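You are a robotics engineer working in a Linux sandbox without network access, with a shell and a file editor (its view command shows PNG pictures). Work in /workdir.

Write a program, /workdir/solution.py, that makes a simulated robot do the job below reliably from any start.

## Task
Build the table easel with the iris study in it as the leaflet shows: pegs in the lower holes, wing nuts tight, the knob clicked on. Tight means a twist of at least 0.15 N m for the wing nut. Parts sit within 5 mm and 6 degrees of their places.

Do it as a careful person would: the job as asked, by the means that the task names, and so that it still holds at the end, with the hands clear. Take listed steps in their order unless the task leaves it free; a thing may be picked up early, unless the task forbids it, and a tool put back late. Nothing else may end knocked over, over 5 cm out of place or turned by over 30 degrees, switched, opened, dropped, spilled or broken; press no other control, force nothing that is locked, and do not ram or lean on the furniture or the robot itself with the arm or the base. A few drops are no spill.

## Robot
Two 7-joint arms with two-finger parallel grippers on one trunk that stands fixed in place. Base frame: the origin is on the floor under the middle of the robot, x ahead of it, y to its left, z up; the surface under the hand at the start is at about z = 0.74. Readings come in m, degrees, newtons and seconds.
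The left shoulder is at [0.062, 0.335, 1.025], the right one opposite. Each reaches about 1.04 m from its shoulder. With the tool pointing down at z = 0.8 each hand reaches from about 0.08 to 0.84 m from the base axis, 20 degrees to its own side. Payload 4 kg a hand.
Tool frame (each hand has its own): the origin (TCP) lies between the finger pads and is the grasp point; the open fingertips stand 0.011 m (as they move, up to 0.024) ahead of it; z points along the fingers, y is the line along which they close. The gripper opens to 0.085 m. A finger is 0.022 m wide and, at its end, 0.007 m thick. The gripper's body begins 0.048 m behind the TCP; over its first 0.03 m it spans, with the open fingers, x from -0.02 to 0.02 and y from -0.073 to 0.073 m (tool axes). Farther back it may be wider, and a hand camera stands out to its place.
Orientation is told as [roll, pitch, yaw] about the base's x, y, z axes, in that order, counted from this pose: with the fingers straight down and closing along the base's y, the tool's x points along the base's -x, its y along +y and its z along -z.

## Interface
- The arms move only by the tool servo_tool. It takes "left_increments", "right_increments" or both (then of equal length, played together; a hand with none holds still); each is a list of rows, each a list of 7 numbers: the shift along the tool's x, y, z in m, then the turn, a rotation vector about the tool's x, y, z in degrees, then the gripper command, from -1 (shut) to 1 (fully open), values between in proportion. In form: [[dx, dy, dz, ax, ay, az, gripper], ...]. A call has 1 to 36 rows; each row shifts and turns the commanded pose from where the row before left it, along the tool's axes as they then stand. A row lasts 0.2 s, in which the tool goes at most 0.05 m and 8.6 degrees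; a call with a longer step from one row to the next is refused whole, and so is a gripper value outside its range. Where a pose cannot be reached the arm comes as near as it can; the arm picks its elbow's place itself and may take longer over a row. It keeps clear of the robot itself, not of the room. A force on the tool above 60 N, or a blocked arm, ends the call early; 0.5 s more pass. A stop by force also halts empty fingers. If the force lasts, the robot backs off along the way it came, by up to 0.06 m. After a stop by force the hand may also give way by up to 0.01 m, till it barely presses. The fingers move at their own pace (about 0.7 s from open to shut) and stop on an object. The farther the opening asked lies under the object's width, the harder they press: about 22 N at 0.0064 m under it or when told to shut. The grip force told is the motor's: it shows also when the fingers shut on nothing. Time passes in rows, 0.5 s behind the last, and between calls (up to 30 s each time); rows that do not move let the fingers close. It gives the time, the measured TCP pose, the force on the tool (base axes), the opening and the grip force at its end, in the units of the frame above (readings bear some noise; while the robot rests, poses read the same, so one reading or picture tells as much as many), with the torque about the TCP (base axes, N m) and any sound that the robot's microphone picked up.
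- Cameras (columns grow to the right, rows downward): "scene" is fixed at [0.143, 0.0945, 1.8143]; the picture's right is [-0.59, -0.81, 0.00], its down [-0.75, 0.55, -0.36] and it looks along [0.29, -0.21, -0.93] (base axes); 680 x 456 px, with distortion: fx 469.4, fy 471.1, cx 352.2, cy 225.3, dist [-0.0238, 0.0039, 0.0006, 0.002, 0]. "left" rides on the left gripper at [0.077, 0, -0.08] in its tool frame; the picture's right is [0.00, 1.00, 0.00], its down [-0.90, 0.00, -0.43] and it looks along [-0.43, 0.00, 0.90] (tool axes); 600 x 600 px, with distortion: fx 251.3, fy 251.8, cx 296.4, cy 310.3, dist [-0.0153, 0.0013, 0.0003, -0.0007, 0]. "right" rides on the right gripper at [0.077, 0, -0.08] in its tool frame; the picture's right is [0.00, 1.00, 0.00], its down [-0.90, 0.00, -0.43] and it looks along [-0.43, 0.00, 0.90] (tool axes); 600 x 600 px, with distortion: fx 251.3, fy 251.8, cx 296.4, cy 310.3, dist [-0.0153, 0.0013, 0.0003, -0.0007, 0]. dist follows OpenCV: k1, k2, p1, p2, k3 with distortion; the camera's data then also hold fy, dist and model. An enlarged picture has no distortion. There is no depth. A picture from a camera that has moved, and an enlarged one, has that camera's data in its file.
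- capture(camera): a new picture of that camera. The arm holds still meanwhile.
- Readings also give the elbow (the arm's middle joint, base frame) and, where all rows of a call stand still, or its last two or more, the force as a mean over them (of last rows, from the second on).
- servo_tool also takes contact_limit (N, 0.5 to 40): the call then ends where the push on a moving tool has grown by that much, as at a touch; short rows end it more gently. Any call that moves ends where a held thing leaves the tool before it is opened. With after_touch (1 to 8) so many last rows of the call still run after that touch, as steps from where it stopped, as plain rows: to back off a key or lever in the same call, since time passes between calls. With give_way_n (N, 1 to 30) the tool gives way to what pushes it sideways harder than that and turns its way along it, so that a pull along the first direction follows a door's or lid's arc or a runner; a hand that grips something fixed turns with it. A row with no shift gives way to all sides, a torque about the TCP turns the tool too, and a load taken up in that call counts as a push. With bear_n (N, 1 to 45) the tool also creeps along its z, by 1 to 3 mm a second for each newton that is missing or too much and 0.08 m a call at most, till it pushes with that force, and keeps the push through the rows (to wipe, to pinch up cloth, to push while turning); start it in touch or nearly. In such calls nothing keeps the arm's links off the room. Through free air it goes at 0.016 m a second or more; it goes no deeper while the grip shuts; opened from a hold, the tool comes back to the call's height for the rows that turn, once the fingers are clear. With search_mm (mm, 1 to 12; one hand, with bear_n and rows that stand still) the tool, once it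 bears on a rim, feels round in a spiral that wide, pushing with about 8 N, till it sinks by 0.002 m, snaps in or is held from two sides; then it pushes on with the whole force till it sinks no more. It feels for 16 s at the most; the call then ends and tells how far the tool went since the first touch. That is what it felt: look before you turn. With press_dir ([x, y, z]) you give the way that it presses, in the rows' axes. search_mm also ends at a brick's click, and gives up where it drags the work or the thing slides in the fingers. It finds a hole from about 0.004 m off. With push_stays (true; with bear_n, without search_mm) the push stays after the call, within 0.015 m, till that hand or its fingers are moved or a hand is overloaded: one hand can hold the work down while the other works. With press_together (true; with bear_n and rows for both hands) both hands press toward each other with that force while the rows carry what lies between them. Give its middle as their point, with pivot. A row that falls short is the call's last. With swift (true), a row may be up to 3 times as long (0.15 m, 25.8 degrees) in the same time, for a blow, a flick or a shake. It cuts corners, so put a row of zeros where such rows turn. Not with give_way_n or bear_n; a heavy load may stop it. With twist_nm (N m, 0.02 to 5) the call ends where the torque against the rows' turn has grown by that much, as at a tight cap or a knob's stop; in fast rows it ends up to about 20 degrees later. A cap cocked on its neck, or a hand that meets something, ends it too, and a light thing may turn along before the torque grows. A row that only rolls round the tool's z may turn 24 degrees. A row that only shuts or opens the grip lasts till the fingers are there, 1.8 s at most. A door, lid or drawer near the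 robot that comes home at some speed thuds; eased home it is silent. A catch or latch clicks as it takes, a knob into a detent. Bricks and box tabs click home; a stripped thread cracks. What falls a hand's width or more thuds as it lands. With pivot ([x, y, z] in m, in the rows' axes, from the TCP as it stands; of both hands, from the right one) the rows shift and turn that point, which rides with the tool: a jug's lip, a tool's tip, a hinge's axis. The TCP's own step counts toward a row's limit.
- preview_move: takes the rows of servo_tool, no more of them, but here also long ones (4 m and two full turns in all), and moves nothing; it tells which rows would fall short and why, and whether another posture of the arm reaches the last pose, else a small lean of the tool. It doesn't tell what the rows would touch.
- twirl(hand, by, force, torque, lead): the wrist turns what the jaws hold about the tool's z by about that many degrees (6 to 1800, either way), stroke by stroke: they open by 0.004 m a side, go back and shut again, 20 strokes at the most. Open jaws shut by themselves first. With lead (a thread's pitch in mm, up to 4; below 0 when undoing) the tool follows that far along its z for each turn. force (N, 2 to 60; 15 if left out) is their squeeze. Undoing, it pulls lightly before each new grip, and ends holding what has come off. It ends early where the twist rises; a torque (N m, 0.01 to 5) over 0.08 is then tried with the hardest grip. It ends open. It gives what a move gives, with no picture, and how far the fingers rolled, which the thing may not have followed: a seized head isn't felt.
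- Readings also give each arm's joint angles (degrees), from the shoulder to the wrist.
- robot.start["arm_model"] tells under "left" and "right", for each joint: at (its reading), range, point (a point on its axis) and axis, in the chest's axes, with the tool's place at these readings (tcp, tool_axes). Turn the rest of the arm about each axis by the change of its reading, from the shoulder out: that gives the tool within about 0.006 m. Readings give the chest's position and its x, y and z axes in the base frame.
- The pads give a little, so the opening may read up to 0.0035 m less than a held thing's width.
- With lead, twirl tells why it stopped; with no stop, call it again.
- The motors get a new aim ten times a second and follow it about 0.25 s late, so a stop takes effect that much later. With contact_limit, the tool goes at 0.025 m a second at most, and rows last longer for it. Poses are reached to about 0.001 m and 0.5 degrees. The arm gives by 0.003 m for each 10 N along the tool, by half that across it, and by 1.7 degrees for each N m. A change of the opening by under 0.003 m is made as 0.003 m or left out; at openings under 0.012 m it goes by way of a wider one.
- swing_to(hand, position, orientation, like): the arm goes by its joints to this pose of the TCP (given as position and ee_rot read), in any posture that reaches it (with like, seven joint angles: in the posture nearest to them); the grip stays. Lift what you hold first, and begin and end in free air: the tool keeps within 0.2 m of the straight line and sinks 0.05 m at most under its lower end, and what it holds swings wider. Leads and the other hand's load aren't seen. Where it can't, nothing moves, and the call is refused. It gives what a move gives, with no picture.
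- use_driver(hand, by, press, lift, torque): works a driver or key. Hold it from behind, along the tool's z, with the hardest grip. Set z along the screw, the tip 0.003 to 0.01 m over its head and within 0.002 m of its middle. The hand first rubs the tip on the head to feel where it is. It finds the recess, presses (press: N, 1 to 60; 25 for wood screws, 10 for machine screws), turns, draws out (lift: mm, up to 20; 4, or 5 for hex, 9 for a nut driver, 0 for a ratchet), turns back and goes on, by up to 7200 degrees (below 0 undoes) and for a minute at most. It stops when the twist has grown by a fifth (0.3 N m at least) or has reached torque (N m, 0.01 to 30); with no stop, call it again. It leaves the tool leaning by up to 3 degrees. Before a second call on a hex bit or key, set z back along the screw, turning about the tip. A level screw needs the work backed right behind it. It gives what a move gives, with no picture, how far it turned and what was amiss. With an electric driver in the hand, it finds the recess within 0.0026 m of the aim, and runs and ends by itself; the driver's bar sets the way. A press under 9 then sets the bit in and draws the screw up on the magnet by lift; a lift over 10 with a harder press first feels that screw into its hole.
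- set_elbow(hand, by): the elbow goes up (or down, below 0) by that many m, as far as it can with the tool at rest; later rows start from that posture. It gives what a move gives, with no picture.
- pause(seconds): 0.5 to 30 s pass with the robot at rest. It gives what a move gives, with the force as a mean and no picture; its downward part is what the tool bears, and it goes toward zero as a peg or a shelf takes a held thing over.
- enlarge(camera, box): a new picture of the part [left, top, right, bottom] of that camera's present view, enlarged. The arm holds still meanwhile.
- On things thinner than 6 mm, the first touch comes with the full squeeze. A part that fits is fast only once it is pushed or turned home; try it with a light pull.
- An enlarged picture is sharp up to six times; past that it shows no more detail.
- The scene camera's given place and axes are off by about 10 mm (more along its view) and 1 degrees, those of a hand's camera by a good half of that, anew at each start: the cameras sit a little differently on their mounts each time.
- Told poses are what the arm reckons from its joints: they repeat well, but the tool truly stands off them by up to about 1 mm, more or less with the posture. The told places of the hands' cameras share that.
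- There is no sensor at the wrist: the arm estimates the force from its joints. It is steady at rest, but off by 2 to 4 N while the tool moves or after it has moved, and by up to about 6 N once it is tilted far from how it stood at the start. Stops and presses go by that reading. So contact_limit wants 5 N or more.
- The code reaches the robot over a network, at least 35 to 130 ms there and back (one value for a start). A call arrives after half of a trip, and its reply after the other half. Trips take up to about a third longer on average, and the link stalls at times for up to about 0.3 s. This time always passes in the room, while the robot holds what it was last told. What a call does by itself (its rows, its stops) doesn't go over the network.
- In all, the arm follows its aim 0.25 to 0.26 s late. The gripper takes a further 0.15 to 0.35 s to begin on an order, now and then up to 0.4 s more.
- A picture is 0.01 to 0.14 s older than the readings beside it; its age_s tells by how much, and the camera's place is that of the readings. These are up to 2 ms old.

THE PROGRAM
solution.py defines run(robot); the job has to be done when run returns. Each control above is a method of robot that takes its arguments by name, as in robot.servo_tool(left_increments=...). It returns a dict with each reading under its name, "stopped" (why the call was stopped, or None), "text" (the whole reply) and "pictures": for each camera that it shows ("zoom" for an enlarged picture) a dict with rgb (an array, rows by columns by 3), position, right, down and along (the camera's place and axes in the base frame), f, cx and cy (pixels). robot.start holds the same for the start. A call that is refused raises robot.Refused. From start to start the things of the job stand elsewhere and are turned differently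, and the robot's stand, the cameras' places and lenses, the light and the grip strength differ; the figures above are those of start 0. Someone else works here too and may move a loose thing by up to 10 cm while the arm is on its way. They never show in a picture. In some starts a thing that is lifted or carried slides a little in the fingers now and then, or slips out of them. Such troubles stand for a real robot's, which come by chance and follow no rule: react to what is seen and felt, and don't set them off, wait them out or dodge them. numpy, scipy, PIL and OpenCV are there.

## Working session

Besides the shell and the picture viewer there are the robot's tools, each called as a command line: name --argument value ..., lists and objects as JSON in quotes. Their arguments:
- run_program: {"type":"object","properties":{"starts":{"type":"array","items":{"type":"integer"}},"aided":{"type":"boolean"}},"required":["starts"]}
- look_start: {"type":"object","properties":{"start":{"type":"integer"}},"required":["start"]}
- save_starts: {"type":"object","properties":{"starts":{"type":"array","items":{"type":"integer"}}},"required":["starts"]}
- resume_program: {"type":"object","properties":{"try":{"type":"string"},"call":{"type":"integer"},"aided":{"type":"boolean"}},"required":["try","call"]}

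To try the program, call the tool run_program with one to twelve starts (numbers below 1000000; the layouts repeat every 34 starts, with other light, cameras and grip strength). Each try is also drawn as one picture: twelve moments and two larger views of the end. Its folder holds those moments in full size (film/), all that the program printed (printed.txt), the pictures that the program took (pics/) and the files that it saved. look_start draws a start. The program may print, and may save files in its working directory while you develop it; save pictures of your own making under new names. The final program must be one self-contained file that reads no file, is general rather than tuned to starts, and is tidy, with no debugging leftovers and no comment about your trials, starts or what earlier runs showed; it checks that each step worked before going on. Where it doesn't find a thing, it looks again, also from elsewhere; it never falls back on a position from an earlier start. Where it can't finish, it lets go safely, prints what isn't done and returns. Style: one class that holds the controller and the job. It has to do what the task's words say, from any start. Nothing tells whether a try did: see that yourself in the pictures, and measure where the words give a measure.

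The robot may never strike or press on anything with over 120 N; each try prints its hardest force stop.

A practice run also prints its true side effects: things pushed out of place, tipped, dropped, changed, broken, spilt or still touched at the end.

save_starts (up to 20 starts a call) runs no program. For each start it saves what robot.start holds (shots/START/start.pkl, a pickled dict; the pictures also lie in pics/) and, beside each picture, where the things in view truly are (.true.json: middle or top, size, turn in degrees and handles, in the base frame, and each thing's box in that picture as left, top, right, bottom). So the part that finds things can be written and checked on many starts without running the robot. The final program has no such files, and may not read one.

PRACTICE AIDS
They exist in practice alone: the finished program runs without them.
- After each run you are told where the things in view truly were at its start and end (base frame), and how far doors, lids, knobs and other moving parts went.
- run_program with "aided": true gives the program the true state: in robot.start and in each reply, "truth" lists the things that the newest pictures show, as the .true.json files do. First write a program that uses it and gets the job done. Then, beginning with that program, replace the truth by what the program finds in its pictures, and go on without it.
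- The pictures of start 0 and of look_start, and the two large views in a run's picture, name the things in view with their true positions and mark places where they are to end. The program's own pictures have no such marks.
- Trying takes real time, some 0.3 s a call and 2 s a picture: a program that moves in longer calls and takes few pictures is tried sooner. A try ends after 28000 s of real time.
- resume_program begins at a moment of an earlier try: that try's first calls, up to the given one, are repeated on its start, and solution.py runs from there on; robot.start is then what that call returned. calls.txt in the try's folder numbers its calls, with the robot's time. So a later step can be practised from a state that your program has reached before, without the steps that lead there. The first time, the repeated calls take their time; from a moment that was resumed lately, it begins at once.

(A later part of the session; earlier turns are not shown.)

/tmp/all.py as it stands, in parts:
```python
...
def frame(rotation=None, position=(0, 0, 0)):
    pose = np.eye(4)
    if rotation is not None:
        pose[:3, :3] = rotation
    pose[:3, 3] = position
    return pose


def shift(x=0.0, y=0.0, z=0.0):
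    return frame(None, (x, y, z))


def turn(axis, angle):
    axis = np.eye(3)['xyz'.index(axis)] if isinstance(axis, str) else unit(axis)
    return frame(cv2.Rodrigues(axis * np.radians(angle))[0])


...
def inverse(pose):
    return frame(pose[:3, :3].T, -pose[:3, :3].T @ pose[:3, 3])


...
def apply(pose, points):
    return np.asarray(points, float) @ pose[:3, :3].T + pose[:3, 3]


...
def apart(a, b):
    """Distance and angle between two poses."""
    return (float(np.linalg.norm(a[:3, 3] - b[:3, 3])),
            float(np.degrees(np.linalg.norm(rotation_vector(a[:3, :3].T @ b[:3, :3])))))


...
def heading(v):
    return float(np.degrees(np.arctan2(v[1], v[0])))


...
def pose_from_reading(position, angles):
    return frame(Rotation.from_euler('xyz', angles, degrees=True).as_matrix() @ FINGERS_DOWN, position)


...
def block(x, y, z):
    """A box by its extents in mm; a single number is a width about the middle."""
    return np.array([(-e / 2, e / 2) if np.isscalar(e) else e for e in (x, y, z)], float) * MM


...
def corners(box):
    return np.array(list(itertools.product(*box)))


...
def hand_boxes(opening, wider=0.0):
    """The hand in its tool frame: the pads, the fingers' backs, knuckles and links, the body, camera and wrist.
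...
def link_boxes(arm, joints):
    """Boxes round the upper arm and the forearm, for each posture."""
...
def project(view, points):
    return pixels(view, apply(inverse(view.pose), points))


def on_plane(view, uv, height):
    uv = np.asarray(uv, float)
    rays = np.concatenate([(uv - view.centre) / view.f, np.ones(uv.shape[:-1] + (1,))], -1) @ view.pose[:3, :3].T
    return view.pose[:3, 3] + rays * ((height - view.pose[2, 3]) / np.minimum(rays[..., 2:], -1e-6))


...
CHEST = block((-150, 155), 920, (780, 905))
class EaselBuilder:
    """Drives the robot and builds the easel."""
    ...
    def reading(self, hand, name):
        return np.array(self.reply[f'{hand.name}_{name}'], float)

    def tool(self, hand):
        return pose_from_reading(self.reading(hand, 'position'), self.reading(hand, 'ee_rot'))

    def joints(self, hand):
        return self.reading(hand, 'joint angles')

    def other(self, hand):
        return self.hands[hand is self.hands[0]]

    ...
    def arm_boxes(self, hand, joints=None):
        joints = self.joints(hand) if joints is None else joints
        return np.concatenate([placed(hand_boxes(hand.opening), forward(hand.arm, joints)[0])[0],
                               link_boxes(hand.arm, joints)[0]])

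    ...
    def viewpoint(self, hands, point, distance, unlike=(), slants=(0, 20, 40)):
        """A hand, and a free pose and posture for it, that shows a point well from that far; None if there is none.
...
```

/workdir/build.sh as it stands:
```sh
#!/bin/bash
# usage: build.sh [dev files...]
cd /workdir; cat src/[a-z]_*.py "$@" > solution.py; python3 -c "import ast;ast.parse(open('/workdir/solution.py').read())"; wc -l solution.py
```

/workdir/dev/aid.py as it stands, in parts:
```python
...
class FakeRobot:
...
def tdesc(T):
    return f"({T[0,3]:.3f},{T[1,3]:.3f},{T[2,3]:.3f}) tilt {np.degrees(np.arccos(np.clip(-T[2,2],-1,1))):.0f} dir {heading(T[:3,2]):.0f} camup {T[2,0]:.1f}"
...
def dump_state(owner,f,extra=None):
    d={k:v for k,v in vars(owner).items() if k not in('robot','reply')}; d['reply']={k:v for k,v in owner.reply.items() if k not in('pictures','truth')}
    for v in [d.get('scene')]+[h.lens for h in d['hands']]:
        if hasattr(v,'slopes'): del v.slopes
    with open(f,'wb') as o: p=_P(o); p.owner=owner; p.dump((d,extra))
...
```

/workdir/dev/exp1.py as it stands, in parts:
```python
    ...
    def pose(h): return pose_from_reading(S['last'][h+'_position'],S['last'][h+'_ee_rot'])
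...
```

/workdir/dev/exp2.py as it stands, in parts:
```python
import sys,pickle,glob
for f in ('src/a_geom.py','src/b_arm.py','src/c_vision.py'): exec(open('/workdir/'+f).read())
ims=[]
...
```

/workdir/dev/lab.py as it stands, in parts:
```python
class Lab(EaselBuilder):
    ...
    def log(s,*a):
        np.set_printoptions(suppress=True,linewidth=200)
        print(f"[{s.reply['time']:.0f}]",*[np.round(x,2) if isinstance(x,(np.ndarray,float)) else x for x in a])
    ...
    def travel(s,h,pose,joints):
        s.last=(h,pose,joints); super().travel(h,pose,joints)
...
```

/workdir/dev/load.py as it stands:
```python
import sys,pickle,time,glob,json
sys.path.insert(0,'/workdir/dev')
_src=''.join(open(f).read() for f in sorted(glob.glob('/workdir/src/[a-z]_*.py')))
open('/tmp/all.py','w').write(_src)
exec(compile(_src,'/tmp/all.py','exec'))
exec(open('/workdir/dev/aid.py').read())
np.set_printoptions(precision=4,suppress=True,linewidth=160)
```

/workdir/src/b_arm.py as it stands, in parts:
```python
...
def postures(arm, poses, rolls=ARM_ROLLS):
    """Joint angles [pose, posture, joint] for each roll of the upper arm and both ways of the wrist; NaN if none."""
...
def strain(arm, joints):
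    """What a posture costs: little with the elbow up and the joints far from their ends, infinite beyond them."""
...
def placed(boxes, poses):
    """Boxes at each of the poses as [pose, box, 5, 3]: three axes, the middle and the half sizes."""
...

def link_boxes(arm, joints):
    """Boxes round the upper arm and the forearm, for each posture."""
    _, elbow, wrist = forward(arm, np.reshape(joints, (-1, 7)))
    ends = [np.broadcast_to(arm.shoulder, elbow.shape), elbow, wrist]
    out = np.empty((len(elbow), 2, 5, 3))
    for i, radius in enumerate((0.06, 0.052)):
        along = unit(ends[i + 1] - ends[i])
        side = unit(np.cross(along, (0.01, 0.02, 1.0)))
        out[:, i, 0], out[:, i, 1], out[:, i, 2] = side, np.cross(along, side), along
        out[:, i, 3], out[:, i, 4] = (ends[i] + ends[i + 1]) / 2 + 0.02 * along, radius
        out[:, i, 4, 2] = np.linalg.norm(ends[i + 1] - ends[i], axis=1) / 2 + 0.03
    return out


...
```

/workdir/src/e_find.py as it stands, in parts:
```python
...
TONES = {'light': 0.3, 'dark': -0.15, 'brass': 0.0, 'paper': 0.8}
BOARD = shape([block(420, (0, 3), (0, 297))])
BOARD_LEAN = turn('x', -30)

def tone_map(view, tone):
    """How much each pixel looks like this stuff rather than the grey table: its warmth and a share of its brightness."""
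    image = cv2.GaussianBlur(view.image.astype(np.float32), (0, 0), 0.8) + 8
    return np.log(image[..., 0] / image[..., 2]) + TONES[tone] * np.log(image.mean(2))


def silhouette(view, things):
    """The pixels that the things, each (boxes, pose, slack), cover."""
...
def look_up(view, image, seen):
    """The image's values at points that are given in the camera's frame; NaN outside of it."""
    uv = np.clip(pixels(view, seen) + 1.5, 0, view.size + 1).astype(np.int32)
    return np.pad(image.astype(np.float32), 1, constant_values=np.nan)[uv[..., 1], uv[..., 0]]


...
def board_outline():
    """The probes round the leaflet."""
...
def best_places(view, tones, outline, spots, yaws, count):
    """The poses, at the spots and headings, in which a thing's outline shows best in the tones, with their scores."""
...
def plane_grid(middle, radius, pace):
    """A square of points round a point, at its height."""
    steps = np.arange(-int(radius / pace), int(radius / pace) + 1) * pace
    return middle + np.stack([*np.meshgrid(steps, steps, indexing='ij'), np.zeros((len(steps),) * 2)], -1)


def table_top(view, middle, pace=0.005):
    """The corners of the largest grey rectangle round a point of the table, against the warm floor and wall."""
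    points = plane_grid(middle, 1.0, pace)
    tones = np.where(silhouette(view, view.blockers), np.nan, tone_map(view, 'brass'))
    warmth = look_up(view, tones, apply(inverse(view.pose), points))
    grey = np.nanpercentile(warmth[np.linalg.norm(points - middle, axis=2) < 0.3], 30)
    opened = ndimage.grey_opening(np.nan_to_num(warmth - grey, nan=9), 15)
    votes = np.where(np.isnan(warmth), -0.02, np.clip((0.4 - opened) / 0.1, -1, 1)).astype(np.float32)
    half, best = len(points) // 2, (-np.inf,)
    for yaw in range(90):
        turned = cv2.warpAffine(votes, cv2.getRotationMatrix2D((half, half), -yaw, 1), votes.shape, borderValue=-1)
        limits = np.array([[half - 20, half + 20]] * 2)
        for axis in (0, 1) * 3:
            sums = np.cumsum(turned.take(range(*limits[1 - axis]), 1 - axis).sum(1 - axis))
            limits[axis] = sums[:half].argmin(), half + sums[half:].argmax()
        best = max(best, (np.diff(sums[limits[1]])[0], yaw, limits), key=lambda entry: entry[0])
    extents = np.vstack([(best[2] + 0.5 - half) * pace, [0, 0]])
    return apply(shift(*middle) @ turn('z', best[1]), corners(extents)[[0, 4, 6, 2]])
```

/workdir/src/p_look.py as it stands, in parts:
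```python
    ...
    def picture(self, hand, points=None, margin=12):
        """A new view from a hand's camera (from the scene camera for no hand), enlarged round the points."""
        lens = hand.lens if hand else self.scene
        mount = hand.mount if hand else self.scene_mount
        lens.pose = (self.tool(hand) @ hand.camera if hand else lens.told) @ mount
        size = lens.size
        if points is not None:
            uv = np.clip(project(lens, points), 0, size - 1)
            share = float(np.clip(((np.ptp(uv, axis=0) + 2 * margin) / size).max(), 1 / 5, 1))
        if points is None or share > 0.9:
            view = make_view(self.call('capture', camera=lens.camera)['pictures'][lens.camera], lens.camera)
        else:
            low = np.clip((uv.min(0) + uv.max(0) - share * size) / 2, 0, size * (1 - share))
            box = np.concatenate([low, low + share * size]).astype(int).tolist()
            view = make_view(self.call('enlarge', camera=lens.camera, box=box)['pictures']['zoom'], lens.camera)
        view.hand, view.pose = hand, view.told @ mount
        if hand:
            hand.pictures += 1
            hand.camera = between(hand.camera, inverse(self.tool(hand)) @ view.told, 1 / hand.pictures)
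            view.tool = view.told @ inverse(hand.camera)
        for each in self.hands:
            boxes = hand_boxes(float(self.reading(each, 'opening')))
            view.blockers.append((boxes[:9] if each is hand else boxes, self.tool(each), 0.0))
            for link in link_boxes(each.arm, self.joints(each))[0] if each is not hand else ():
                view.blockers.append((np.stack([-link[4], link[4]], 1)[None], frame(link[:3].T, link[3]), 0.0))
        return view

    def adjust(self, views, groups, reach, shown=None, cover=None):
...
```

View /tmp/m2.png

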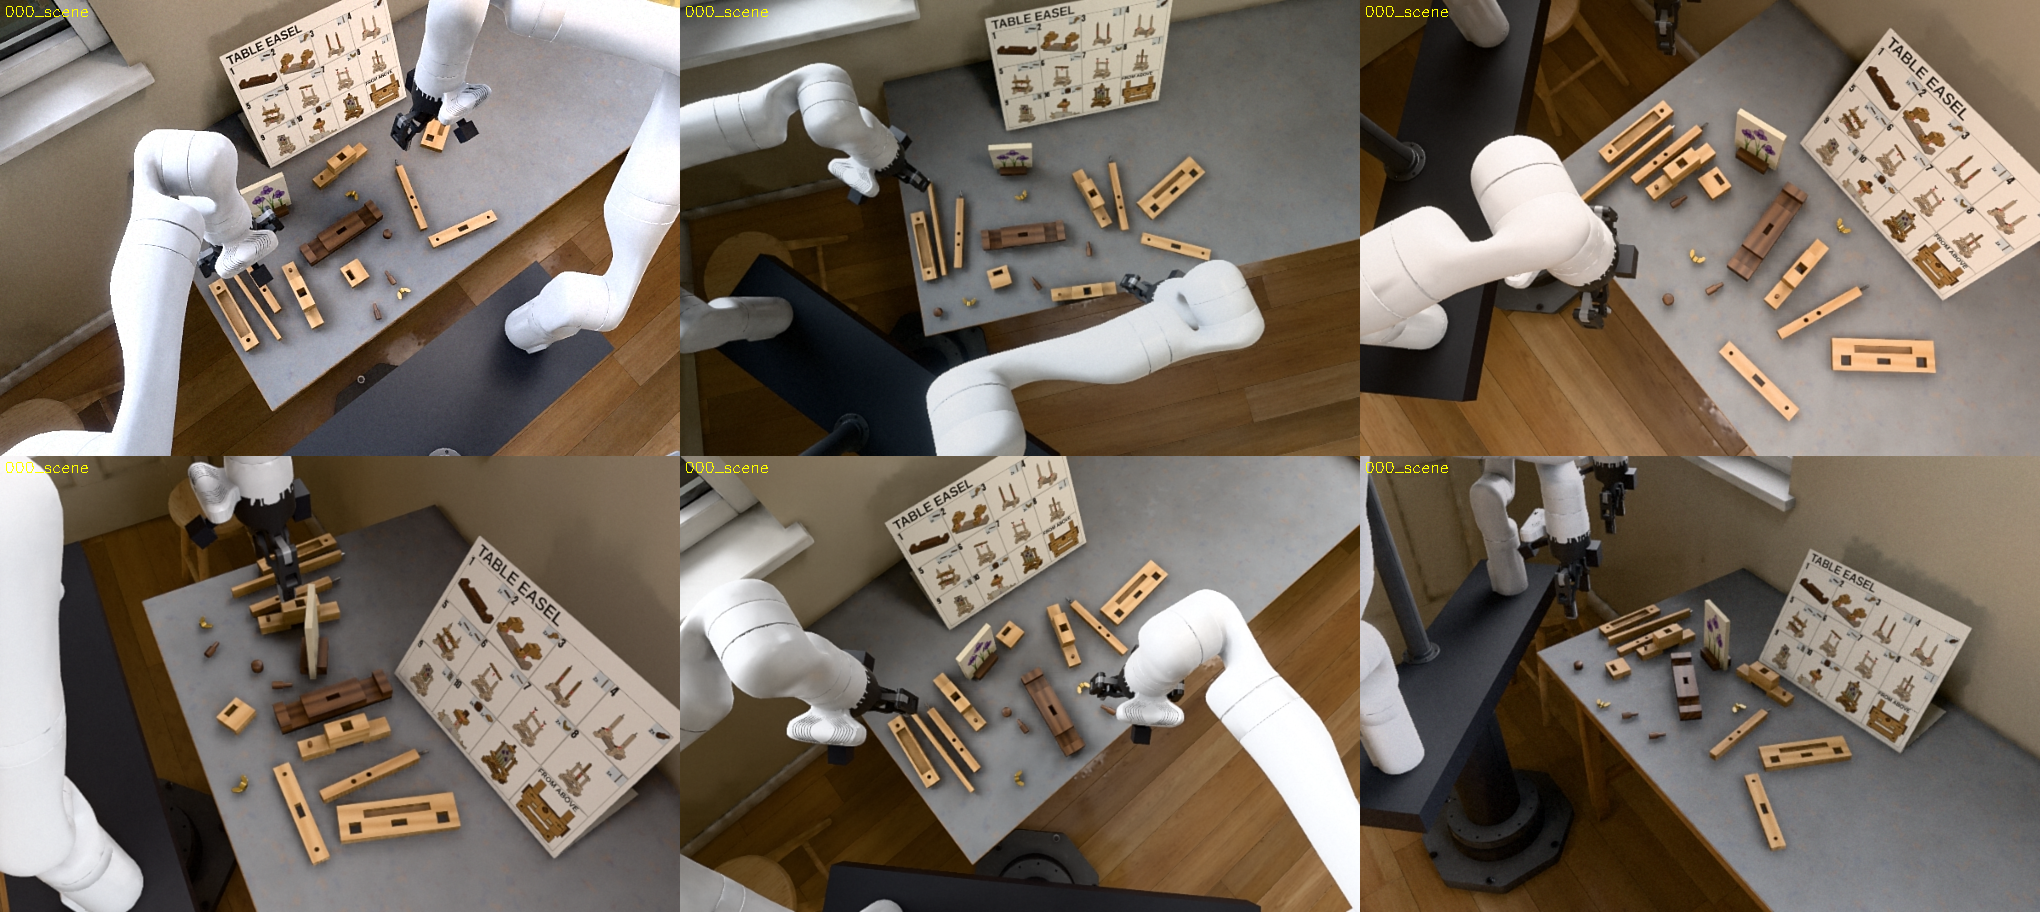

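```bash
cd /workdir; python3 - <<'E'
s=open('src/e_find.py').read()
i=s.index('def table_top')
s=s[:i]+'''def table_corner(view, middle, yaws, pace=0.005):
    """The pose of the table's front left corner, x toward the back, and how long its two edges were seen.

    They are the lines, at one of the headings, along which the grey top meets the warm floor.
    """
    points = plane_grid(middle, 0.9, pace)
    warmth = look_up(view, tone_map(view, 'brass'), apply(inverse(view.pose), points))
    grey = np.nanpercentile(warmth[np.linalg.norm(points - middle, axis=2) < 0.3], 30)
    bare = np.where(np.isnan(warmth), np.nan, ndimage.grey_opening(np.nan_to_num(warmth - grey, nan=-9), 9))
    half, best = len(points) // 2, (0.0, np.eye(4), (0.0, 0.0))

    def votes(inside, outside):
        return np.nan_to_num(np.clip((outside - inside) / 0.4 - 0.5, 0, 1) * (np.abs(inside) < 0.4))

    for yaw in yaws:
        turned = cv2.warpAffine(bare, cv2.getRotationMatrix2D((half, half), -yaw, 1), bare.shape,
                                flags=cv2.INTER_NEAREST, borderValue=np.nan)
        fronts = ndimage.uniform_filter1d(votes(turned[4:half], turned[:half - 4]).sum(1), 3)
        front = fronts.argmax() + 2
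        lefts = ndimage.uniform_filter1d(votes(turned[front:, half:-4], turned[front:, half + 4:]).sum(0), 3)
        corner = shift(*middle) @ turn('z', yaw) @ shift((front - half) * pace, (lefts.argmax() + 2) * pace)
        best = max(best, (fronts.max() + lefts.max(), corner, (fronts.max() * pace, lefts.max() * pace)),
                   key=lambda entry: entry[0])
    return best[1:]
'''
s=s.replace('''    image = cv2.GaussianBlur(view.image.astype(np.float32), (0, 0), 0.8) + 8
    return np.log(image[..., 0] / image[..., 2]) + TONES[tone] * np.log(image.mean(2))
''','''    image = cv2.GaussianBlur(view.image.astype(np.float32), (0, 0), 0.8) + 8
    tones = np.log(image[..., 0] / image[..., 2]) + TONES[tone] * np.log(image.mean(2))
    return np.where(silhouette(view, [*view.blockers, *covered]), np.nan, tones)
''').replace('def tone_map(view, tone):','def tone_map(view, tone, covered=()):')
open('src/e_find.py','w').write(s)
E
cat > /tmp/d.py <<'E'
exec(open('/workdir/dev/load.py').read())
ims=[]
for n in range(0,36):
    s=EaselBuilder(FakeRobot(n)); v=s.scene; t=time.time()
    for each in s.hands:
        v.blockers.append((hand_boxes(.085),s.tool(each),-.01))
        for link in link_boxes(each.arm, s.joints(each))[0]:
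            v.blockers.append((np.stack([-link[4], link[4]], 1)[None], frame(link[:3].T, link[3]), -.01))
    v.blockers.append((CHEST[None],np.eye(4),-.015))
    c=on_plane(v,v.centre,.74)
    pl=best_places(v,tone_map(v,'paper'),board_outline(),plane_grid(c,.6,.015).reshape(-1,3),np.arange(-180,0,3.),2)
    P=pl[0][0]; t1=time.time()
    C,seen=table_corner(v,c,heading(P[:3,1])+np.arange(-25,26))
    im=v.image[:,:,::-1].copy(); im[silhouette(v,v.blockers)]//=2
    cv2.polylines(im,[project(v,apply(C,[(.7,0,0),(0,0,0),(0,-1,0)])).astype(np.int32)],False,(0,255,0),2)
    cv2.polylines(im,[project(v,apply(P@BOARD_LEAN,corners(BOARD.bounds)[[0,4,5,1]])).astype(np.int32)],True,(255,0,255),2)
    cv2.putText(im,str(n),(4,30),0,1,(255,255,255),2)
    print(n,C[:2,3],round(heading(C[:3,0])),np.round(seen,2),(inverse(C)@P)[:2,3],round(heading(P[:3,1])),round(pl[0][1],2),round(time.time()-t1,2),[s.tool(h)[:3,3].round(2).tolist() for h in s.hands])
    ims.append(cv2.resize(im,None,fx=.48,fy=.48,interpolation=cv2.INTER_AREA))
cv2.imwrite('/tmp/m.png',np.vstack([np.hstack(ims[i:i+6]) for i in range(0,36,6)]))
E
python3 /tmp/d.py
```

```text
0 [0.586  0.2527] -87 [0.15 0.06] [ 0.0915 -0.1892] -90 0.42 0.05 [[0.45, 0.09, 1.05], [0.46, -0.3, 1.07]]
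1 [ 0.2178 -0.0597] 45 [0.07 0.29] [ 0.4796 -0.5059] 42 0.78 0.05 [[0.52, 0.16, 1.0], [0.57, -0.39, 1.0]]
2 [ 0.2406 -0.0225] 44 [0.21 0.28] [ 0.4712 -0.4987] 44 0.86 0.04 [[0.51, 0.18, 1.01], [0.48, -0.26, 1.09]]
3 [0.1803 0.0957] 45 [0.71 0.3 ] [ 0.4421 -0.5771] 30 0.86 0.05 [[0.48, 0.25, 1.0], [0.52, -0.16, 0.99]]
4 [0.1725 0.0854] 44 [0.17 0.3 ] [ 0.4713 -0.5156] 42 0.86 0.04 [[0.49, 0.24, 1.04], [0.43, -0.17, 1.06]]
5 [0.21   0.0387] 45 [0.78 0.29] [ 0.4577 -0.5129] 42 0.94 0.04 [[0.41, 0.2, 1.08], [0.51, -0.19, 1.05]]
6 [0.1776 0.0032] 45 [0.25 0.18] [ 0.4659 -0.5223] 45 0.99 0.04 [[0.52, 0.17, 1.01], [0.48, -0.25, 0.99]]
7 [0.1935 0.0351] 44 [0.24 0.23] [ 0.4674 -0.5472] 48 0.93 0.04 [[0.44, 0.12, 1.06], [0.41, -0.21, 1.08]]
8 [0.291  0.1289] 44 [0.46 0.33] [ 0.4422 -0.5018] 46 0.71 0.04 [[0.46, 0.29, 1.03], [0.44, -0.13, 1.05]]
9 [0.3052 0.1219] 44 [0.61 0.55] [ 0.4473 -0.5766] 35 0.69 0.04 [[0.52, 0.36, 1.05], [0.52, -0.15, 1.03]]
10 [0.1892 0.0971] 46 [0.24 0.27] [ 0.4621 -0.4557] 44 0.68 0.04 [[0.48, 0.25, 1.0], [0.52, -0.17, 0.99]]
11 [0.2377 0.0922] 46 [0.45 0.17] [ 0.4663 -0.6039] 54 0.97 0.04 [[0.49, 0.23, 0.99], [0.44, -0.12, 1.04]]
12 [0.2294 0.0341] 46 [0.46 0.02] [ 0.4687 -0.4856] 42 0.98 0.04 [[0.43, 0.15, 1.06], [0.52, -0.17, 1.04]]
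13 [0.1785 0.0987] 46 [0.45 0.29] [ 0.443 -0.602] 36 0.65 0.05 [[0.49, 0.23, 1.03], [0.53, -0.12, 1.02]]
14 [ 0.2648 -0.005 ] 45 [0.77 0.04] [ 0.4521 -0.5858] 51 0.94 0.04 [[0.5, 0.21, 1.05], [0.52, -0.17, 1.01]]
15 [0.1799 0.1368] 47 [0.25 0.07] [ 0.4495 -0.4602] 48 0.99 0.04 [[0.55, 0.4, 1.03], [0.45, -0.08, 1.09]]
16 [0.2644 0.0981] 44 [0.59 0.28] [ 0.4557 -0.5579] 36 0.93 0.04 [[0.47, 0.27, 1.08], [0.44, -0.13, 1.07]]
17 [0.2436 0.2272] 1 [0.47 0.23] [ 0.4211 -0.5971] 9 0.94 0.04 [[0.5, 0.21, 1.0], [0.43, -0.15, 1.08]]
18 [0.1892 0.1534] 46 [0.33 0.27] [ 0.4503 -0.5018] 39 0.82 0.04 [[0.46, 0.29, 1.09], [0.53, -0.12, 1.0]]
19 [ 0.2784 -0.0481] 45 [0.59 0.27] [ 0.4608 -0.5559] 48 0.67 0.04 [[0.46, 0.06, 1.0], [0.49, -0.39, 1.0]]
20 [0.1869 0.1707] 44 [0.28 0.29] [ 0.487 -0.58 ] 42 0.74 0.04 [[0.43, 0.34, 1.06], [0.44, -0.12, 1.06]]
21 [ 0.2206 -0.016 ] 46 [0.4  0.26] [ 0.467  -0.5499] 38 0.92 0.04 [[0.52, 0.16, 0.99], [0.47, -0.28, 1.08]]
22 [ 0.2219 -0.0294] 46 [0.38 0.2 ] [ 0.4811 -0.4933] 42 0.89 0.04 [[0.51, 0.18, 0.98], [0.55, -0.31, 0.99]]
23 [0.2101 0.0392] 46 [0.4  0.33] [ 0.466 -0.518] 46 0.69 0.04 [[0.51, 0.19, 0.98], [0.53, -0.23, 0.99]]
24 [0.2581 0.0269] 44 [0.42 0.5 ] [ 0.4567 -0.5052] 51 0.67 0.04 [[0.42, 0.18, 1.06], [0.48, -0.25, 1.07]]
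25 [0.1931 0.0879] 45 [0.17 0.2 ] [ 0.4521 -0.5371] 48 0.99 0.04 [[0.41, 0.21, 1.08], [0.5, -0.22, 1.0]]
26 [ 0.2328 -0.016 ] 44 [0.25 0.29] [ 0.474  -0.5131] 42 0.93 0.04 [[0.52, 0.15, 0.99], [0.47, -0.28, 1.01]]
27 [ 0.2416 -0.0103] 44 [0.36 0.16] [ 0.4633 -0.5137] 30 0.82 0.04 [[0.52, 0.15, 0.99], [0.53, -0.35, 1.01]]
28 [0.1756 0.0759] 45 [0.3  0.39] [ 0.4733 -0.5209] 45 0.96 0.04 [[0.47, 0.27, 1.07], [0.43, -0.16, 1.07]]
29 [0.219  0.1313] 45 [0.56 0.32] [ 0.4353 -0.5203] 42 0.94 0.04 [[0.49, 0.32, 1.0], [0.53, -0.11, 0.99]]
30 [0.2609 0.17  ] 46 [0.7  0.38] [ 0.4776 -0.5391] 39 0.69 0.04 [[0.54, 0.35, 1.02], [0.47, -0.57, 1.08]]
31 [0.219  0.1412] 43 [0.31 0.2 ] [ 0.4473 -0.5562] 45 0.8 0.05 [[0.57, 0.33, 1.0], [0.46, -0.06, 1.02]]
32 [0.2535 0.2103] -1 [0.65 0.16] [ 0.4705 -0.4925] 1 0.4 0.04 [[0.45, 0.08, 1.03], [0.48, -0.26, 1.0]]
33 [0.1885 0.0972] 44 [0.86 0.19] [ 0.4638 -0.6053] 54 0.9 0.04 [[0.43, 0.16, 1.06], [0.43, -0.16, 1.06]]
34 [0.2273 0.273 ] 0 [0.61 0.26] [ 0.4855 -0.5214] -5 0.55 0.04 [[0.52, 0.15, 1.02], [0.48, -0.25, 1.04]]
35 [ 0.2308 -0.0387] 46 [0.09 0.25] [ 0.4736 -0.5126] 46 0.8 0.04 [[0.53, 0.14, 0.98], [0.44, -0.31, 1.09]]
```

View /tmp/m.png

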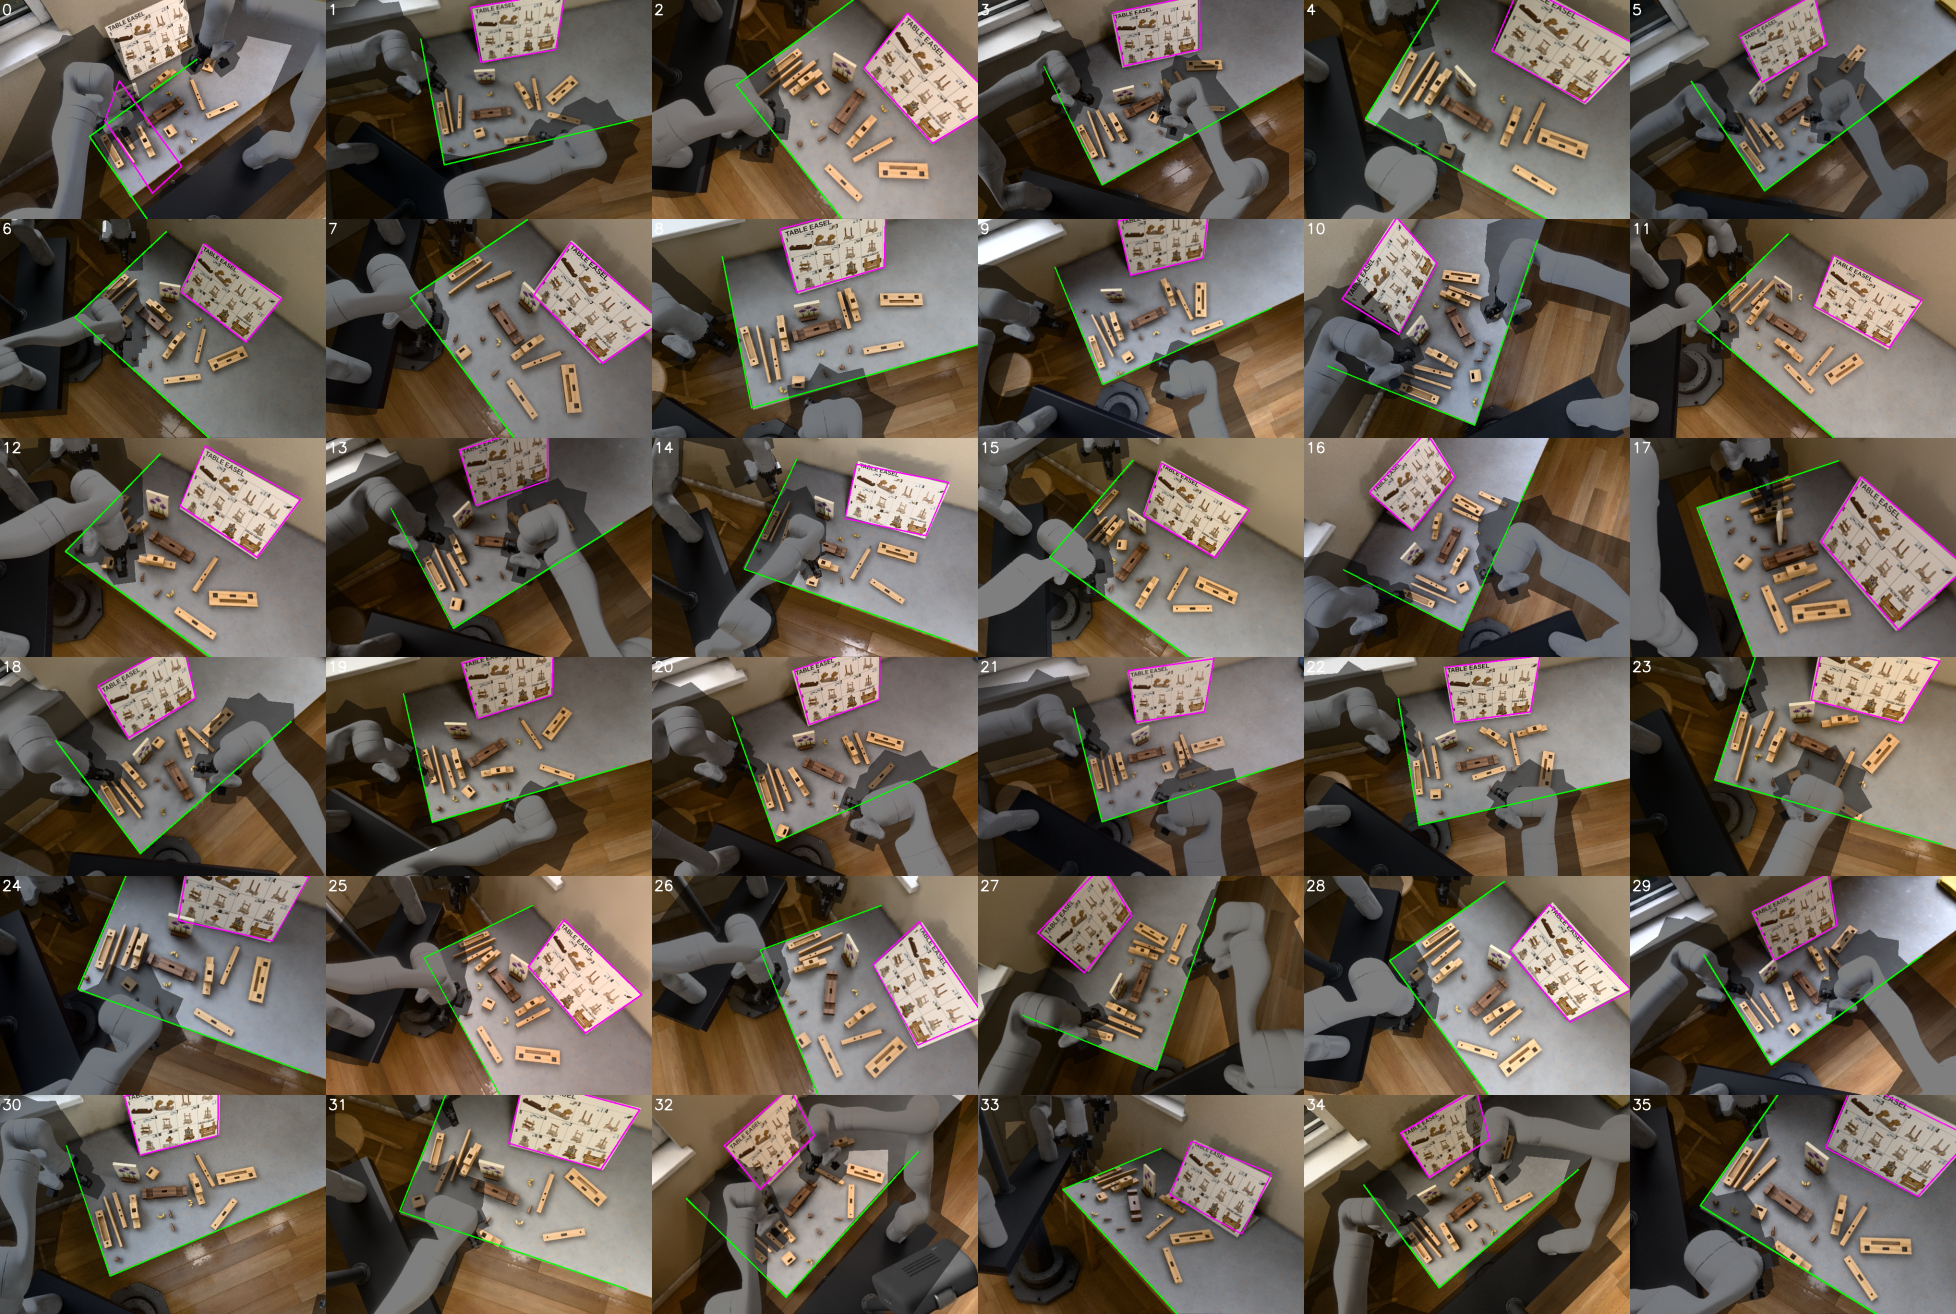

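```bash
cd /workdir; python3 - <<'E'
s=open('src/p_look.py').read()
old=s[s.index("        for each in self.hands:\n            boxes = hand_boxes"):s.index("        return view\n")]
s=s.replace(old,"""        view.blockers = [(CHEST[None], np.eye(4), 0.0)]
        for each in self.hands:
            boxes = hand_boxes(float(self.reading(each, 'opening')))
            view.blockers += ([(boxes[:9], self.tool(each), 0.0)] if each is hand
                              else as_blockers(self.arm_boxes(each), -0.008))
""")
open('src/p_look.py','w').write(s)
s=open('src/b_arm.py').read()
s=s.replace('''def link_boxes(arm, joints):''','''def as_blockers(boxes, slack):
    """Placed boxes as things that block a view: each with its extents, its pose and how much smaller it counts."""
    return [(np.stack([-box[4], box[4]], 1)[None], frame(box[:3].T, box[3]), slack) for box in boxes]


def link_boxes(arm, joints):''')
open('src/b_arm.py','w').write(s)
E
cat > src/r_survey.py <<'E'

    # ------------------------------------------------------------ surveying the room

    def resting_place(self, hand):
        """A pose and posture beside the trunk in which the arm hides little of the table from the scene camera."""
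        side, choices = np.sign(hand.arm.shoulder[1]), []
        watched = apply(inverse(self.scene.pose), plane_grid(self.middle, 0.45, 0.03))
        for angle, reach in itertools.product((15, 40, 65, 90), (0.29, 0.4)):
            place = hand.arm.shoulder + apply(turn('z', side * angle), (reach, 0, 0.1))
            poses = np.array([pose_from_reading(place, (0, 0, side * (angle + yaw))) for yaw in (-30, 10, 50, 90)])
            joints = postures(hand.arm, poses)
            cost = strain(hand.arm, joints) + np.abs(np.nan_to_num(joints) - self.joints(hand)).max(2) / 300
            for i, k in zip(*np.unravel_index(np.argsort(cost, None)[:4], cost.shape)):
                if np.isfinite(cost[i, k]):
                    mask = silhouette(self.scene, as_blockers(self.arm_boxes(hand, joints[i, k]), 0.0))
                    hides = np.nanmean(look_up(self.scene, mask, watched))
                    choices.append(Record(pose=poses[i], joints=joints[i, k],
                                          cost=cost[i, k] + 12 * hides + abs(angle - 30) / 150 + 2 * reach))
        return min(choices, key=lambda choice: choice.cost)

    def park(self, hand):
        if apart(self.tool(hand), hand.rest.pose)[0] > 0.02:
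            self.travel(hand, hand.rest.pose, hand.rest.joints)

    def read_room(self, view):
        """Finds the table's edges and the leaflet in a view; tells whether they showed well."""
        corner, lengths = table_corner(view, self.middle, np.arange(-60, 91))
        spots = plane_grid(self.middle, 0.7, 0.01).reshape(-1, 3)
        local = apply(inverse(corner), spots)
        yaws = heading(corner[:3, 0]) - 90 + np.arange(-36, 37, 2.0)
        board, score = best_places(view, tone_map(view, 'paper'), board_outline(),
                                   spots[(local[:, 0] > 0.25) & (local[:, 1] < -0.1)], yaws, 1)[0]
        depth = apply(inverse(corner), board[:3, 3])[0] + 0.19
        self.table = Record(pose=corner, depth=depth)
        self.fixtures['leaflet'] = np.concatenate([placed(block(440, (-8, 30), (-10, 310))[None], board @ BOARD_LEAN)[0],
                                                   placed(block(440, (60, 260), (0, 100))[None], board)[0]])
        self.fixtures['wall'] = placed(block((0, 500), 3000, (-700, 1500))[None], corner @ shift(depth))[0]
        self.seen_room=(corner,lengths,board,score)
        return lengths[0] > 0.25 and lengths[1] > 0.1 and score > 0.5
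E
cat > dev/t2.py <<'E'

def run(robot):
    s=Lab(robot); s.dumping=False
    s.middle=on_plane(s.scene,s.scene.centre,s.height)
    s.fixtures['unknown']=placed(block((250,1500),3000,(0,940))[None],np.eye(4))[0]
    for h in s.hands: h.rest=s.resting_place(h)
    for h in s.hands: s.park(h); s.log(h.name,tdesc(h.rest.pose),h.rest.joints,s.joints(h))
    views=[s.picture(None)]
    s.log(s.read_room(views[0]),s.seen_room[1],s.seen_room[3])
    s.fixtures['unknown']=placed(block((250,1500),3000,(0,880))[None],np.eye(4))[0]
    for y in (-.17,-.42,-.67):
        for x in (.22,):
            views.append(s.picture(None,apply(s.table.pose@shift(x,y),corners(block(480,420,(0,50))))))
    for h in s.hands:
        s.park(s.other(h)); poses=[]
        for slants in ((0,),(0,20),(40,)):
            w=s.viewpoint([h],s.middle,.33,poses,slants)
            s.travel(h,w.pose,w.joints); poses.append(w.pose)
            views.append(s.picture(h,on_plane(Record(**{**vars(h.lens),'pose':w.pose@h.camera}),[[120,50],[480,410]],.74),0))
        views.append(s.picture(h))
    s.park(h)
    dump_state(s,'survey.pkl',views)
E
./build.sh dev/aid.py dev/lab.py dev/t2.py
cat > /tmp/e.py <<'E'
exec(open('/workdir/dev/load.py').read())
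for n in range(0,34):
    s=EaselBuilder(FakeRobot(n)); t=time.time()
    s.middle=on_plane(s.scene,s.scene.centre,s.height)
    print(n,s.scene.pose[:3,3].round(2),s.middle.round(2),[(r.pose[:2,3].round(2).tolist(),r.joints.round().tolist(),round(r.cost,1)) for r in map(s.resting_place,s.hands)],round(time.time()-t,1))
E
python3 /tmp/e.py
```

```text
1668 solution.py
0 [0.14 0.09 1.81] [ 0.48 -0.15  0.74] [([0.45, 0.43], [-15.0, 12.0, 0.0, 79.0, 0.0, 90.0, 130.0], np.float64(1.1)), ([0.37, -0.59], [-69.0, 15.0, -40.0, 78.0, 10.0, 90.0, 120.0], np.float64(1.5))] 0.1
1 [ 0.46 -0.21  1.8 ] [ 0.6  -0.12  0.74] [([0.45, 0.43], [-30.0, 13.0, -20.0, 78.0, 4.0, 90.0, 126.0], np.float64(1.0)), ([0.37, -0.59], [-25.0, 12.0, 20.0, 79.0, -4.0, 90.0, -146.0], np.float64(1.1))] 0.1
2 [ 0.64 -0.38  1.8 ] [ 0.61 -0.09  0.74] [([0.45, 0.43], [-30.0, 13.0, -20.0, 78.0, 4.0, 90.0, 126.0], np.float64(1.1)), ([0.37, -0.59], [-55.0, 13.0, -20.0, 78.0, 4.0, 90.0, 126.0], np.float64(1.1))] 0.1
3 [ 0.14 -0.13  2.14] [0.6  0.   0.74] [([0.37, 0.59], [-55.0, 13.0, -20.0, 78.0, 4.0, 90.0, 126.0], np.float64(1.1)), ([0.37, -0.59], [-40.0, 12.0, 0.0, 79.0, 0.0, 90.0, 130.0], np.float64(1.1))] 0.1
4 [ 0.53 -0.18  1.8 ] [ 0.58 -0.    0.74] [([0.45, 0.43], [-30.0, 13.0, -20.0, 78.0, 4.0, 90.0, 126.0], np.float64(1.0)), ([0.37, -0.59], [-55.0, 13.0, -20.0, 78.0, 4.0, 90.0, 126.0], np.float64(1.1))] 0.1
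5 [ 0.17 -0.13  2.14] [ 0.64 -0.06  0.74] [([0.37, 0.59], [-55.0, 13.0, -20.0, 78.0, 4.0, 90.0, 126.0], np.float64(1.1)), ([0.37, -0.59], [-55.0, 13.0, -20.0, 78.0, 4.0, 90.0, 126.0], np.float64(1.1))] 0.1
6 [ 0.62 -0.59  2.12] [ 0.65 -0.08  0.74] [([0.37, 0.59], [-40.0, 12.0, 0.0, 79.0, 0.0, 90.0, 130.0], np.float64(1.0)), ([0.37, -0.59], [-55.0, 13.0, -20.0, 78.0, 4.0, 90.0, 126.0], np.float64(1.2))] 0.1
7 [ 0.63 -0.4   1.84] [ 0.59 -0.06  0.74] [([0.45, 0.43], [-15.0, 12.0, 0.0, 79.0, 0.0, 90.0, 130.0], np.float64(1.1)), ([0.37, -0.59], [-55.0, 13.0, -20.0, 78.0, 4.0, 90.0, 126.0], np.float64(1.1))] 0.1
8 [ 0.46 -0.09  1.83] [0.72 0.05 0.74] [([0.37, 0.59], [-40.0, 12.0, 0.0, 79.0, 0.0, 90.0, 130.0], np.float64(1.0)), ([0.37, -0.59], [-40.0, 12.0, 0.0, 79.0, 0.0, 90.0, 130.0], np.float64(1.1))] 0.1
9 [ 0.54 -0.04  1.8 ] [0.67 0.01 0.74] [([0.45, 0.43], [0.0, 12.0, 20.0, 79.0, -4.0, 90.0, -146.0], np.float64(1.1)), ([0.37, -0.59], [-40.0, 12.0, 0.0, 79.0, 0.0, 90.0, 130.0], np.float64(1.0))] 0.1
10 [0.25 0.08 1.76] [ 0.58 -0.07  0.74] [([0.37, 0.59], [-55.0, 13.0, -20.0, 78.0, 4.0, 90.0, 126.0], np.float64(1.1)), ([0.45, -0.43], [-30.0, 13.0, -20.0, 78.0, 4.0, 90.0, 126.0], np.float64(1.0))] 0.1
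11 [ 0.7  -0.52  2.08] [0.74 0.02 0.74] [([0.37, 0.59], [-55.0, 13.0, -20.0, 78.0, 4.0, 90.0, 126.0], np.float64(1.0)), ([0.37, -0.59], [-40.0, 12.0, 0.0, 79.0, 0.0, 90.0, 130.0], np.float64(1.1))] 0.1
12 [ 0.6  -0.49  1.74] [ 0.68 -0.01  0.74] [([0.37, 0.59], [-40.0, 12.0, 0.0, 79.0, 0.0, 90.0, 130.0], np.float64(1.1)), ([0.37, -0.59], [-40.0, 12.0, 0.0, 79.0, 0.0, 90.0, 130.0], np.float64(1.1))] 0.1
13 [ 0.33 -0.06  1.8 ] [0.6  0.01 0.74] [([0.45, 0.43], [-30.0, 13.0, -20.0, 78.0, 4.0, 90.0, 126.0], np.float64(1.0)), ([0.45, -0.43], [-15.0, 12.0, 0.0, 79.0, 0.0, 90.0, 130.0], np.float64(1.1))] 0.1
14 [ 0.41 -0.56  2.1 ] [ 0.65 -0.05  0.74] [([0.37, 0.59], [-55.0, 13.0, -20.0, 78.0, 4.0, 90.0, 126.0], np.float64(1.1)), ([0.37, -0.59], [-55.0, 13.0, -20.0, 78.0, 4.0, 90.0, 126.0], np.float64(1.2))] 0.1
15 [ 0.6  -0.29  1.87] [0.66 0.12 0.74] [([0.45, 0.43], [0.0, 12.0, 20.0, 79.0, -4.0, 90.0, -146.0], np.float64(1.1)), ([0.45, -0.43], [-15.0, 12.0, 0.0, 79.0, 0.0, 90.0, 130.0], np.float64(1.1))] 0.1
16 [0.36 0.   1.78] [ 0.65 -0.11  0.74] [([0.34, 0.41], [57.0, -11.0, 60.0, 97.0, 10.0, 89.0, 117.0], np.float64(1.3)), ([0.37, -0.59], [-40.0, 12.0, 0.0, 79.0, 0.0, 90.0, 130.0], np.float64(1.0))] 0.1
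17 [ 0.29 -0.71  1.66] [ 0.56 -0.14  0.74] [([0.37, 0.59], [-55.0, 13.0, -20.0, 78.0, 4.0, 90.0, 126.0], np.float64(1.1)), ([0.23, -0.69], [-65.0, 12.0, 0.0, 79.0, 0.0, 90.0, 90.0], np.float64(1.5))] 0.1
18 [0.35 0.04 1.76] [0.61 0.07 0.74] [([0.34, 0.41], [57.0, -11.0, 60.0, 97.0, 10.0, 89.0, 117.0], np.float64(1.3)), ([0.45, -0.43], [-15.0, 12.0, 0.0, 79.0, 0.0, 90.0, 130.0], np.float64(1.0))] 0.1
19 [ 0.47 -0.29  1.84] [ 0.67 -0.18  0.74] [([0.45, 0.43], [-15.0, 12.0, 0.0, 79.0, 0.0, 90.0, 130.0], np.float64(1.1)), ([0.37, -0.59], [-25.0, 12.0, 20.0, 79.0, -4.0, 90.0, -146.0], np.float64(1.1))] 0.1
20 [0.35 0.01 1.8 ] [0.61 0.11 0.74] [([0.28, 0.52], [32.0, -11.0, 60.0, 97.0, 10.0, 89.0, 117.0], np.float64(1.3)), ([0.37, -0.59], [-40.0, 12.0, 0.0, 79.0, 0.0, 90.0, 130.0], np.float64(1.1))] 0.1
21 [ 0.43 -0.18  1.77] [ 0.61 -0.08  0.74] [([0.45, 0.43], [-30.0, 13.0, -20.0, 78.0, 4.0, 90.0, 126.0], np.float64(1.0)), ([0.37, -0.59], [-55.0, 13.0, -20.0, 78.0, 4.0, 90.0, 126.0], np.float64(1.1))] 0.1
22 [ 0.46 -0.19  1.8 ] [ 0.63 -0.09  0.74] [([0.45, 0.43], [-30.0, 13.0, -20.0, 78.0, 4.0, 90.0, 126.0], np.float64(1.0)), ([0.37, -0.59], [-55.0, 13.0, -20.0, 78.0, 4.0, 90.0, 126.0], np.float64(1.1))] 0.1
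23 [ 0.48 -0.22  1.82] [ 0.56 -0.08  0.74] [([0.37, 0.59], [-55.0, 13.0, -20.0, 78.0, 4.0, 90.0, 126.0], np.float64(1.1)), ([0.37, -0.59], [-55.0, 13.0, -20.0, 78.0, 4.0, 90.0, 126.0], np.float64(1.0))] 0.1
24 [ 0.53 -0.28  1.82] [ 0.61 -0.12  0.74] [([0.45, 0.43], [-30.0, 13.0, -20.0, 78.0, 4.0, 90.0, 126.0], np.float64(1.0)), ([0.37, -0.59], [-55.0, 13.0, -20.0, 78.0, 4.0, 90.0, 126.0], np.float64(1.1))] 0.1
25 [ 0.7  -0.42  1.75] [0.59 0.03 0.74] [([0.37, 0.59], [-55.0, 13.0, -20.0, 78.0, 4.0, 90.0, 126.0], np.float64(1.1)), ([0.37, -0.59], [-55.0, 13.0, -20.0, 78.0, 4.0, 90.0, 126.0], np.float64(1.0))] 0.1
26 [ 0.74 -0.51  1.78] [ 0.59 -0.09  0.74] [([0.37, 0.59], [-40.0, 12.0, 0.0, 79.0, 0.0, 90.0, 130.0], np.float64(1.0)), ([0.37, -0.59], [-55.0, 13.0, -20.0, 78.0, 4.0, 90.0, 126.0], np.float64(1.1))] 0.1
27 [ 0.38 -0.03  1.74] [ 0.63 -0.15  0.74] [([0.37, 0.59], [-40.0, 12.0, 0.0, 79.0, 0.0, 90.0, 130.0], np.float64(1.0)), ([0.45, -0.43], [0.0, 12.0, 20.0, 79.0, -4.0, 90.0, -146.0], np.float64(1.1))] 0.1
28 [ 0.61 -0.24  1.8 ] [0.58 0.01 0.74] [([0.37, 0.59], [-55.0, 13.0, -20.0, 78.0, 4.0, 90.0, 126.0], np.float64(1.1)), ([0.37, -0.59], [-40.0, 12.0, 0.0, 79.0, 0.0, 90.0, 130.0], np.float64(1.1))] 0.1
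29 [0.3  0.01 1.81] [0.64 0.07 0.74] [([0.37, 0.59], [-40.0, 12.0, 0.0, 79.0, 0.0, 90.0, 130.0], np.float64(1.0)), ([0.45, -0.43], [-15.0, 12.0, 0.0, 79.0, 0.0, 90.0, 130.0], np.float64(1.1))] 0.1
30 [ 0.39 -0.06  1.85] [0.67 0.06 0.74] [([0.45, 0.43], [0.0, 12.0, 20.0, 79.0, -4.0, 90.0, -146.0], np.float64(1.1)), ([0.37, -0.59], [-25.0, 12.0, 20.0, 79.0, -4.0, 90.0, -146.0], np.float64(1.0))] 0.1
31 [ 0.52 -0.17  1.86] [ 0.6  -0.02  0.74] [([0.37, 0.59], [-55.0, 13.0, -20.0, 78.0, 4.0, 90.0, 126.0], np.float64(1.1)), ([0.45, -0.43], [-15.0, 12.0, 0.0, 79.0, 0.0, 90.0, 130.0], np.float64(1.1))] 0.1
32 [0.09 0.16 2.1 ] [ 0.43 -0.23  0.74] [([0.45, 0.43], [-15.0, 12.0, 0.0, 79.0, 0.0, 90.0, 130.0], np.float64(1.0)), ([0.37, -0.59], [-55.0, 13.0, -20.0, 78.0, 4.0, 90.0, 126.0], np.float64(1.8))] 0.1
33 [ 0.78 -1.1   1.72] [0.66 0.03 0.74] [([0.45, 0.43], [-15.0, 12.0, 0.0, 79.0, 0.0, 90.0, 130.0], np.float64(1.0)), ([0.37, -0.59], [-40.0, 12.0, 0.0, 79.0, 0.0, 90.0, 130.0], np.float64(1.1))] 0.1
```

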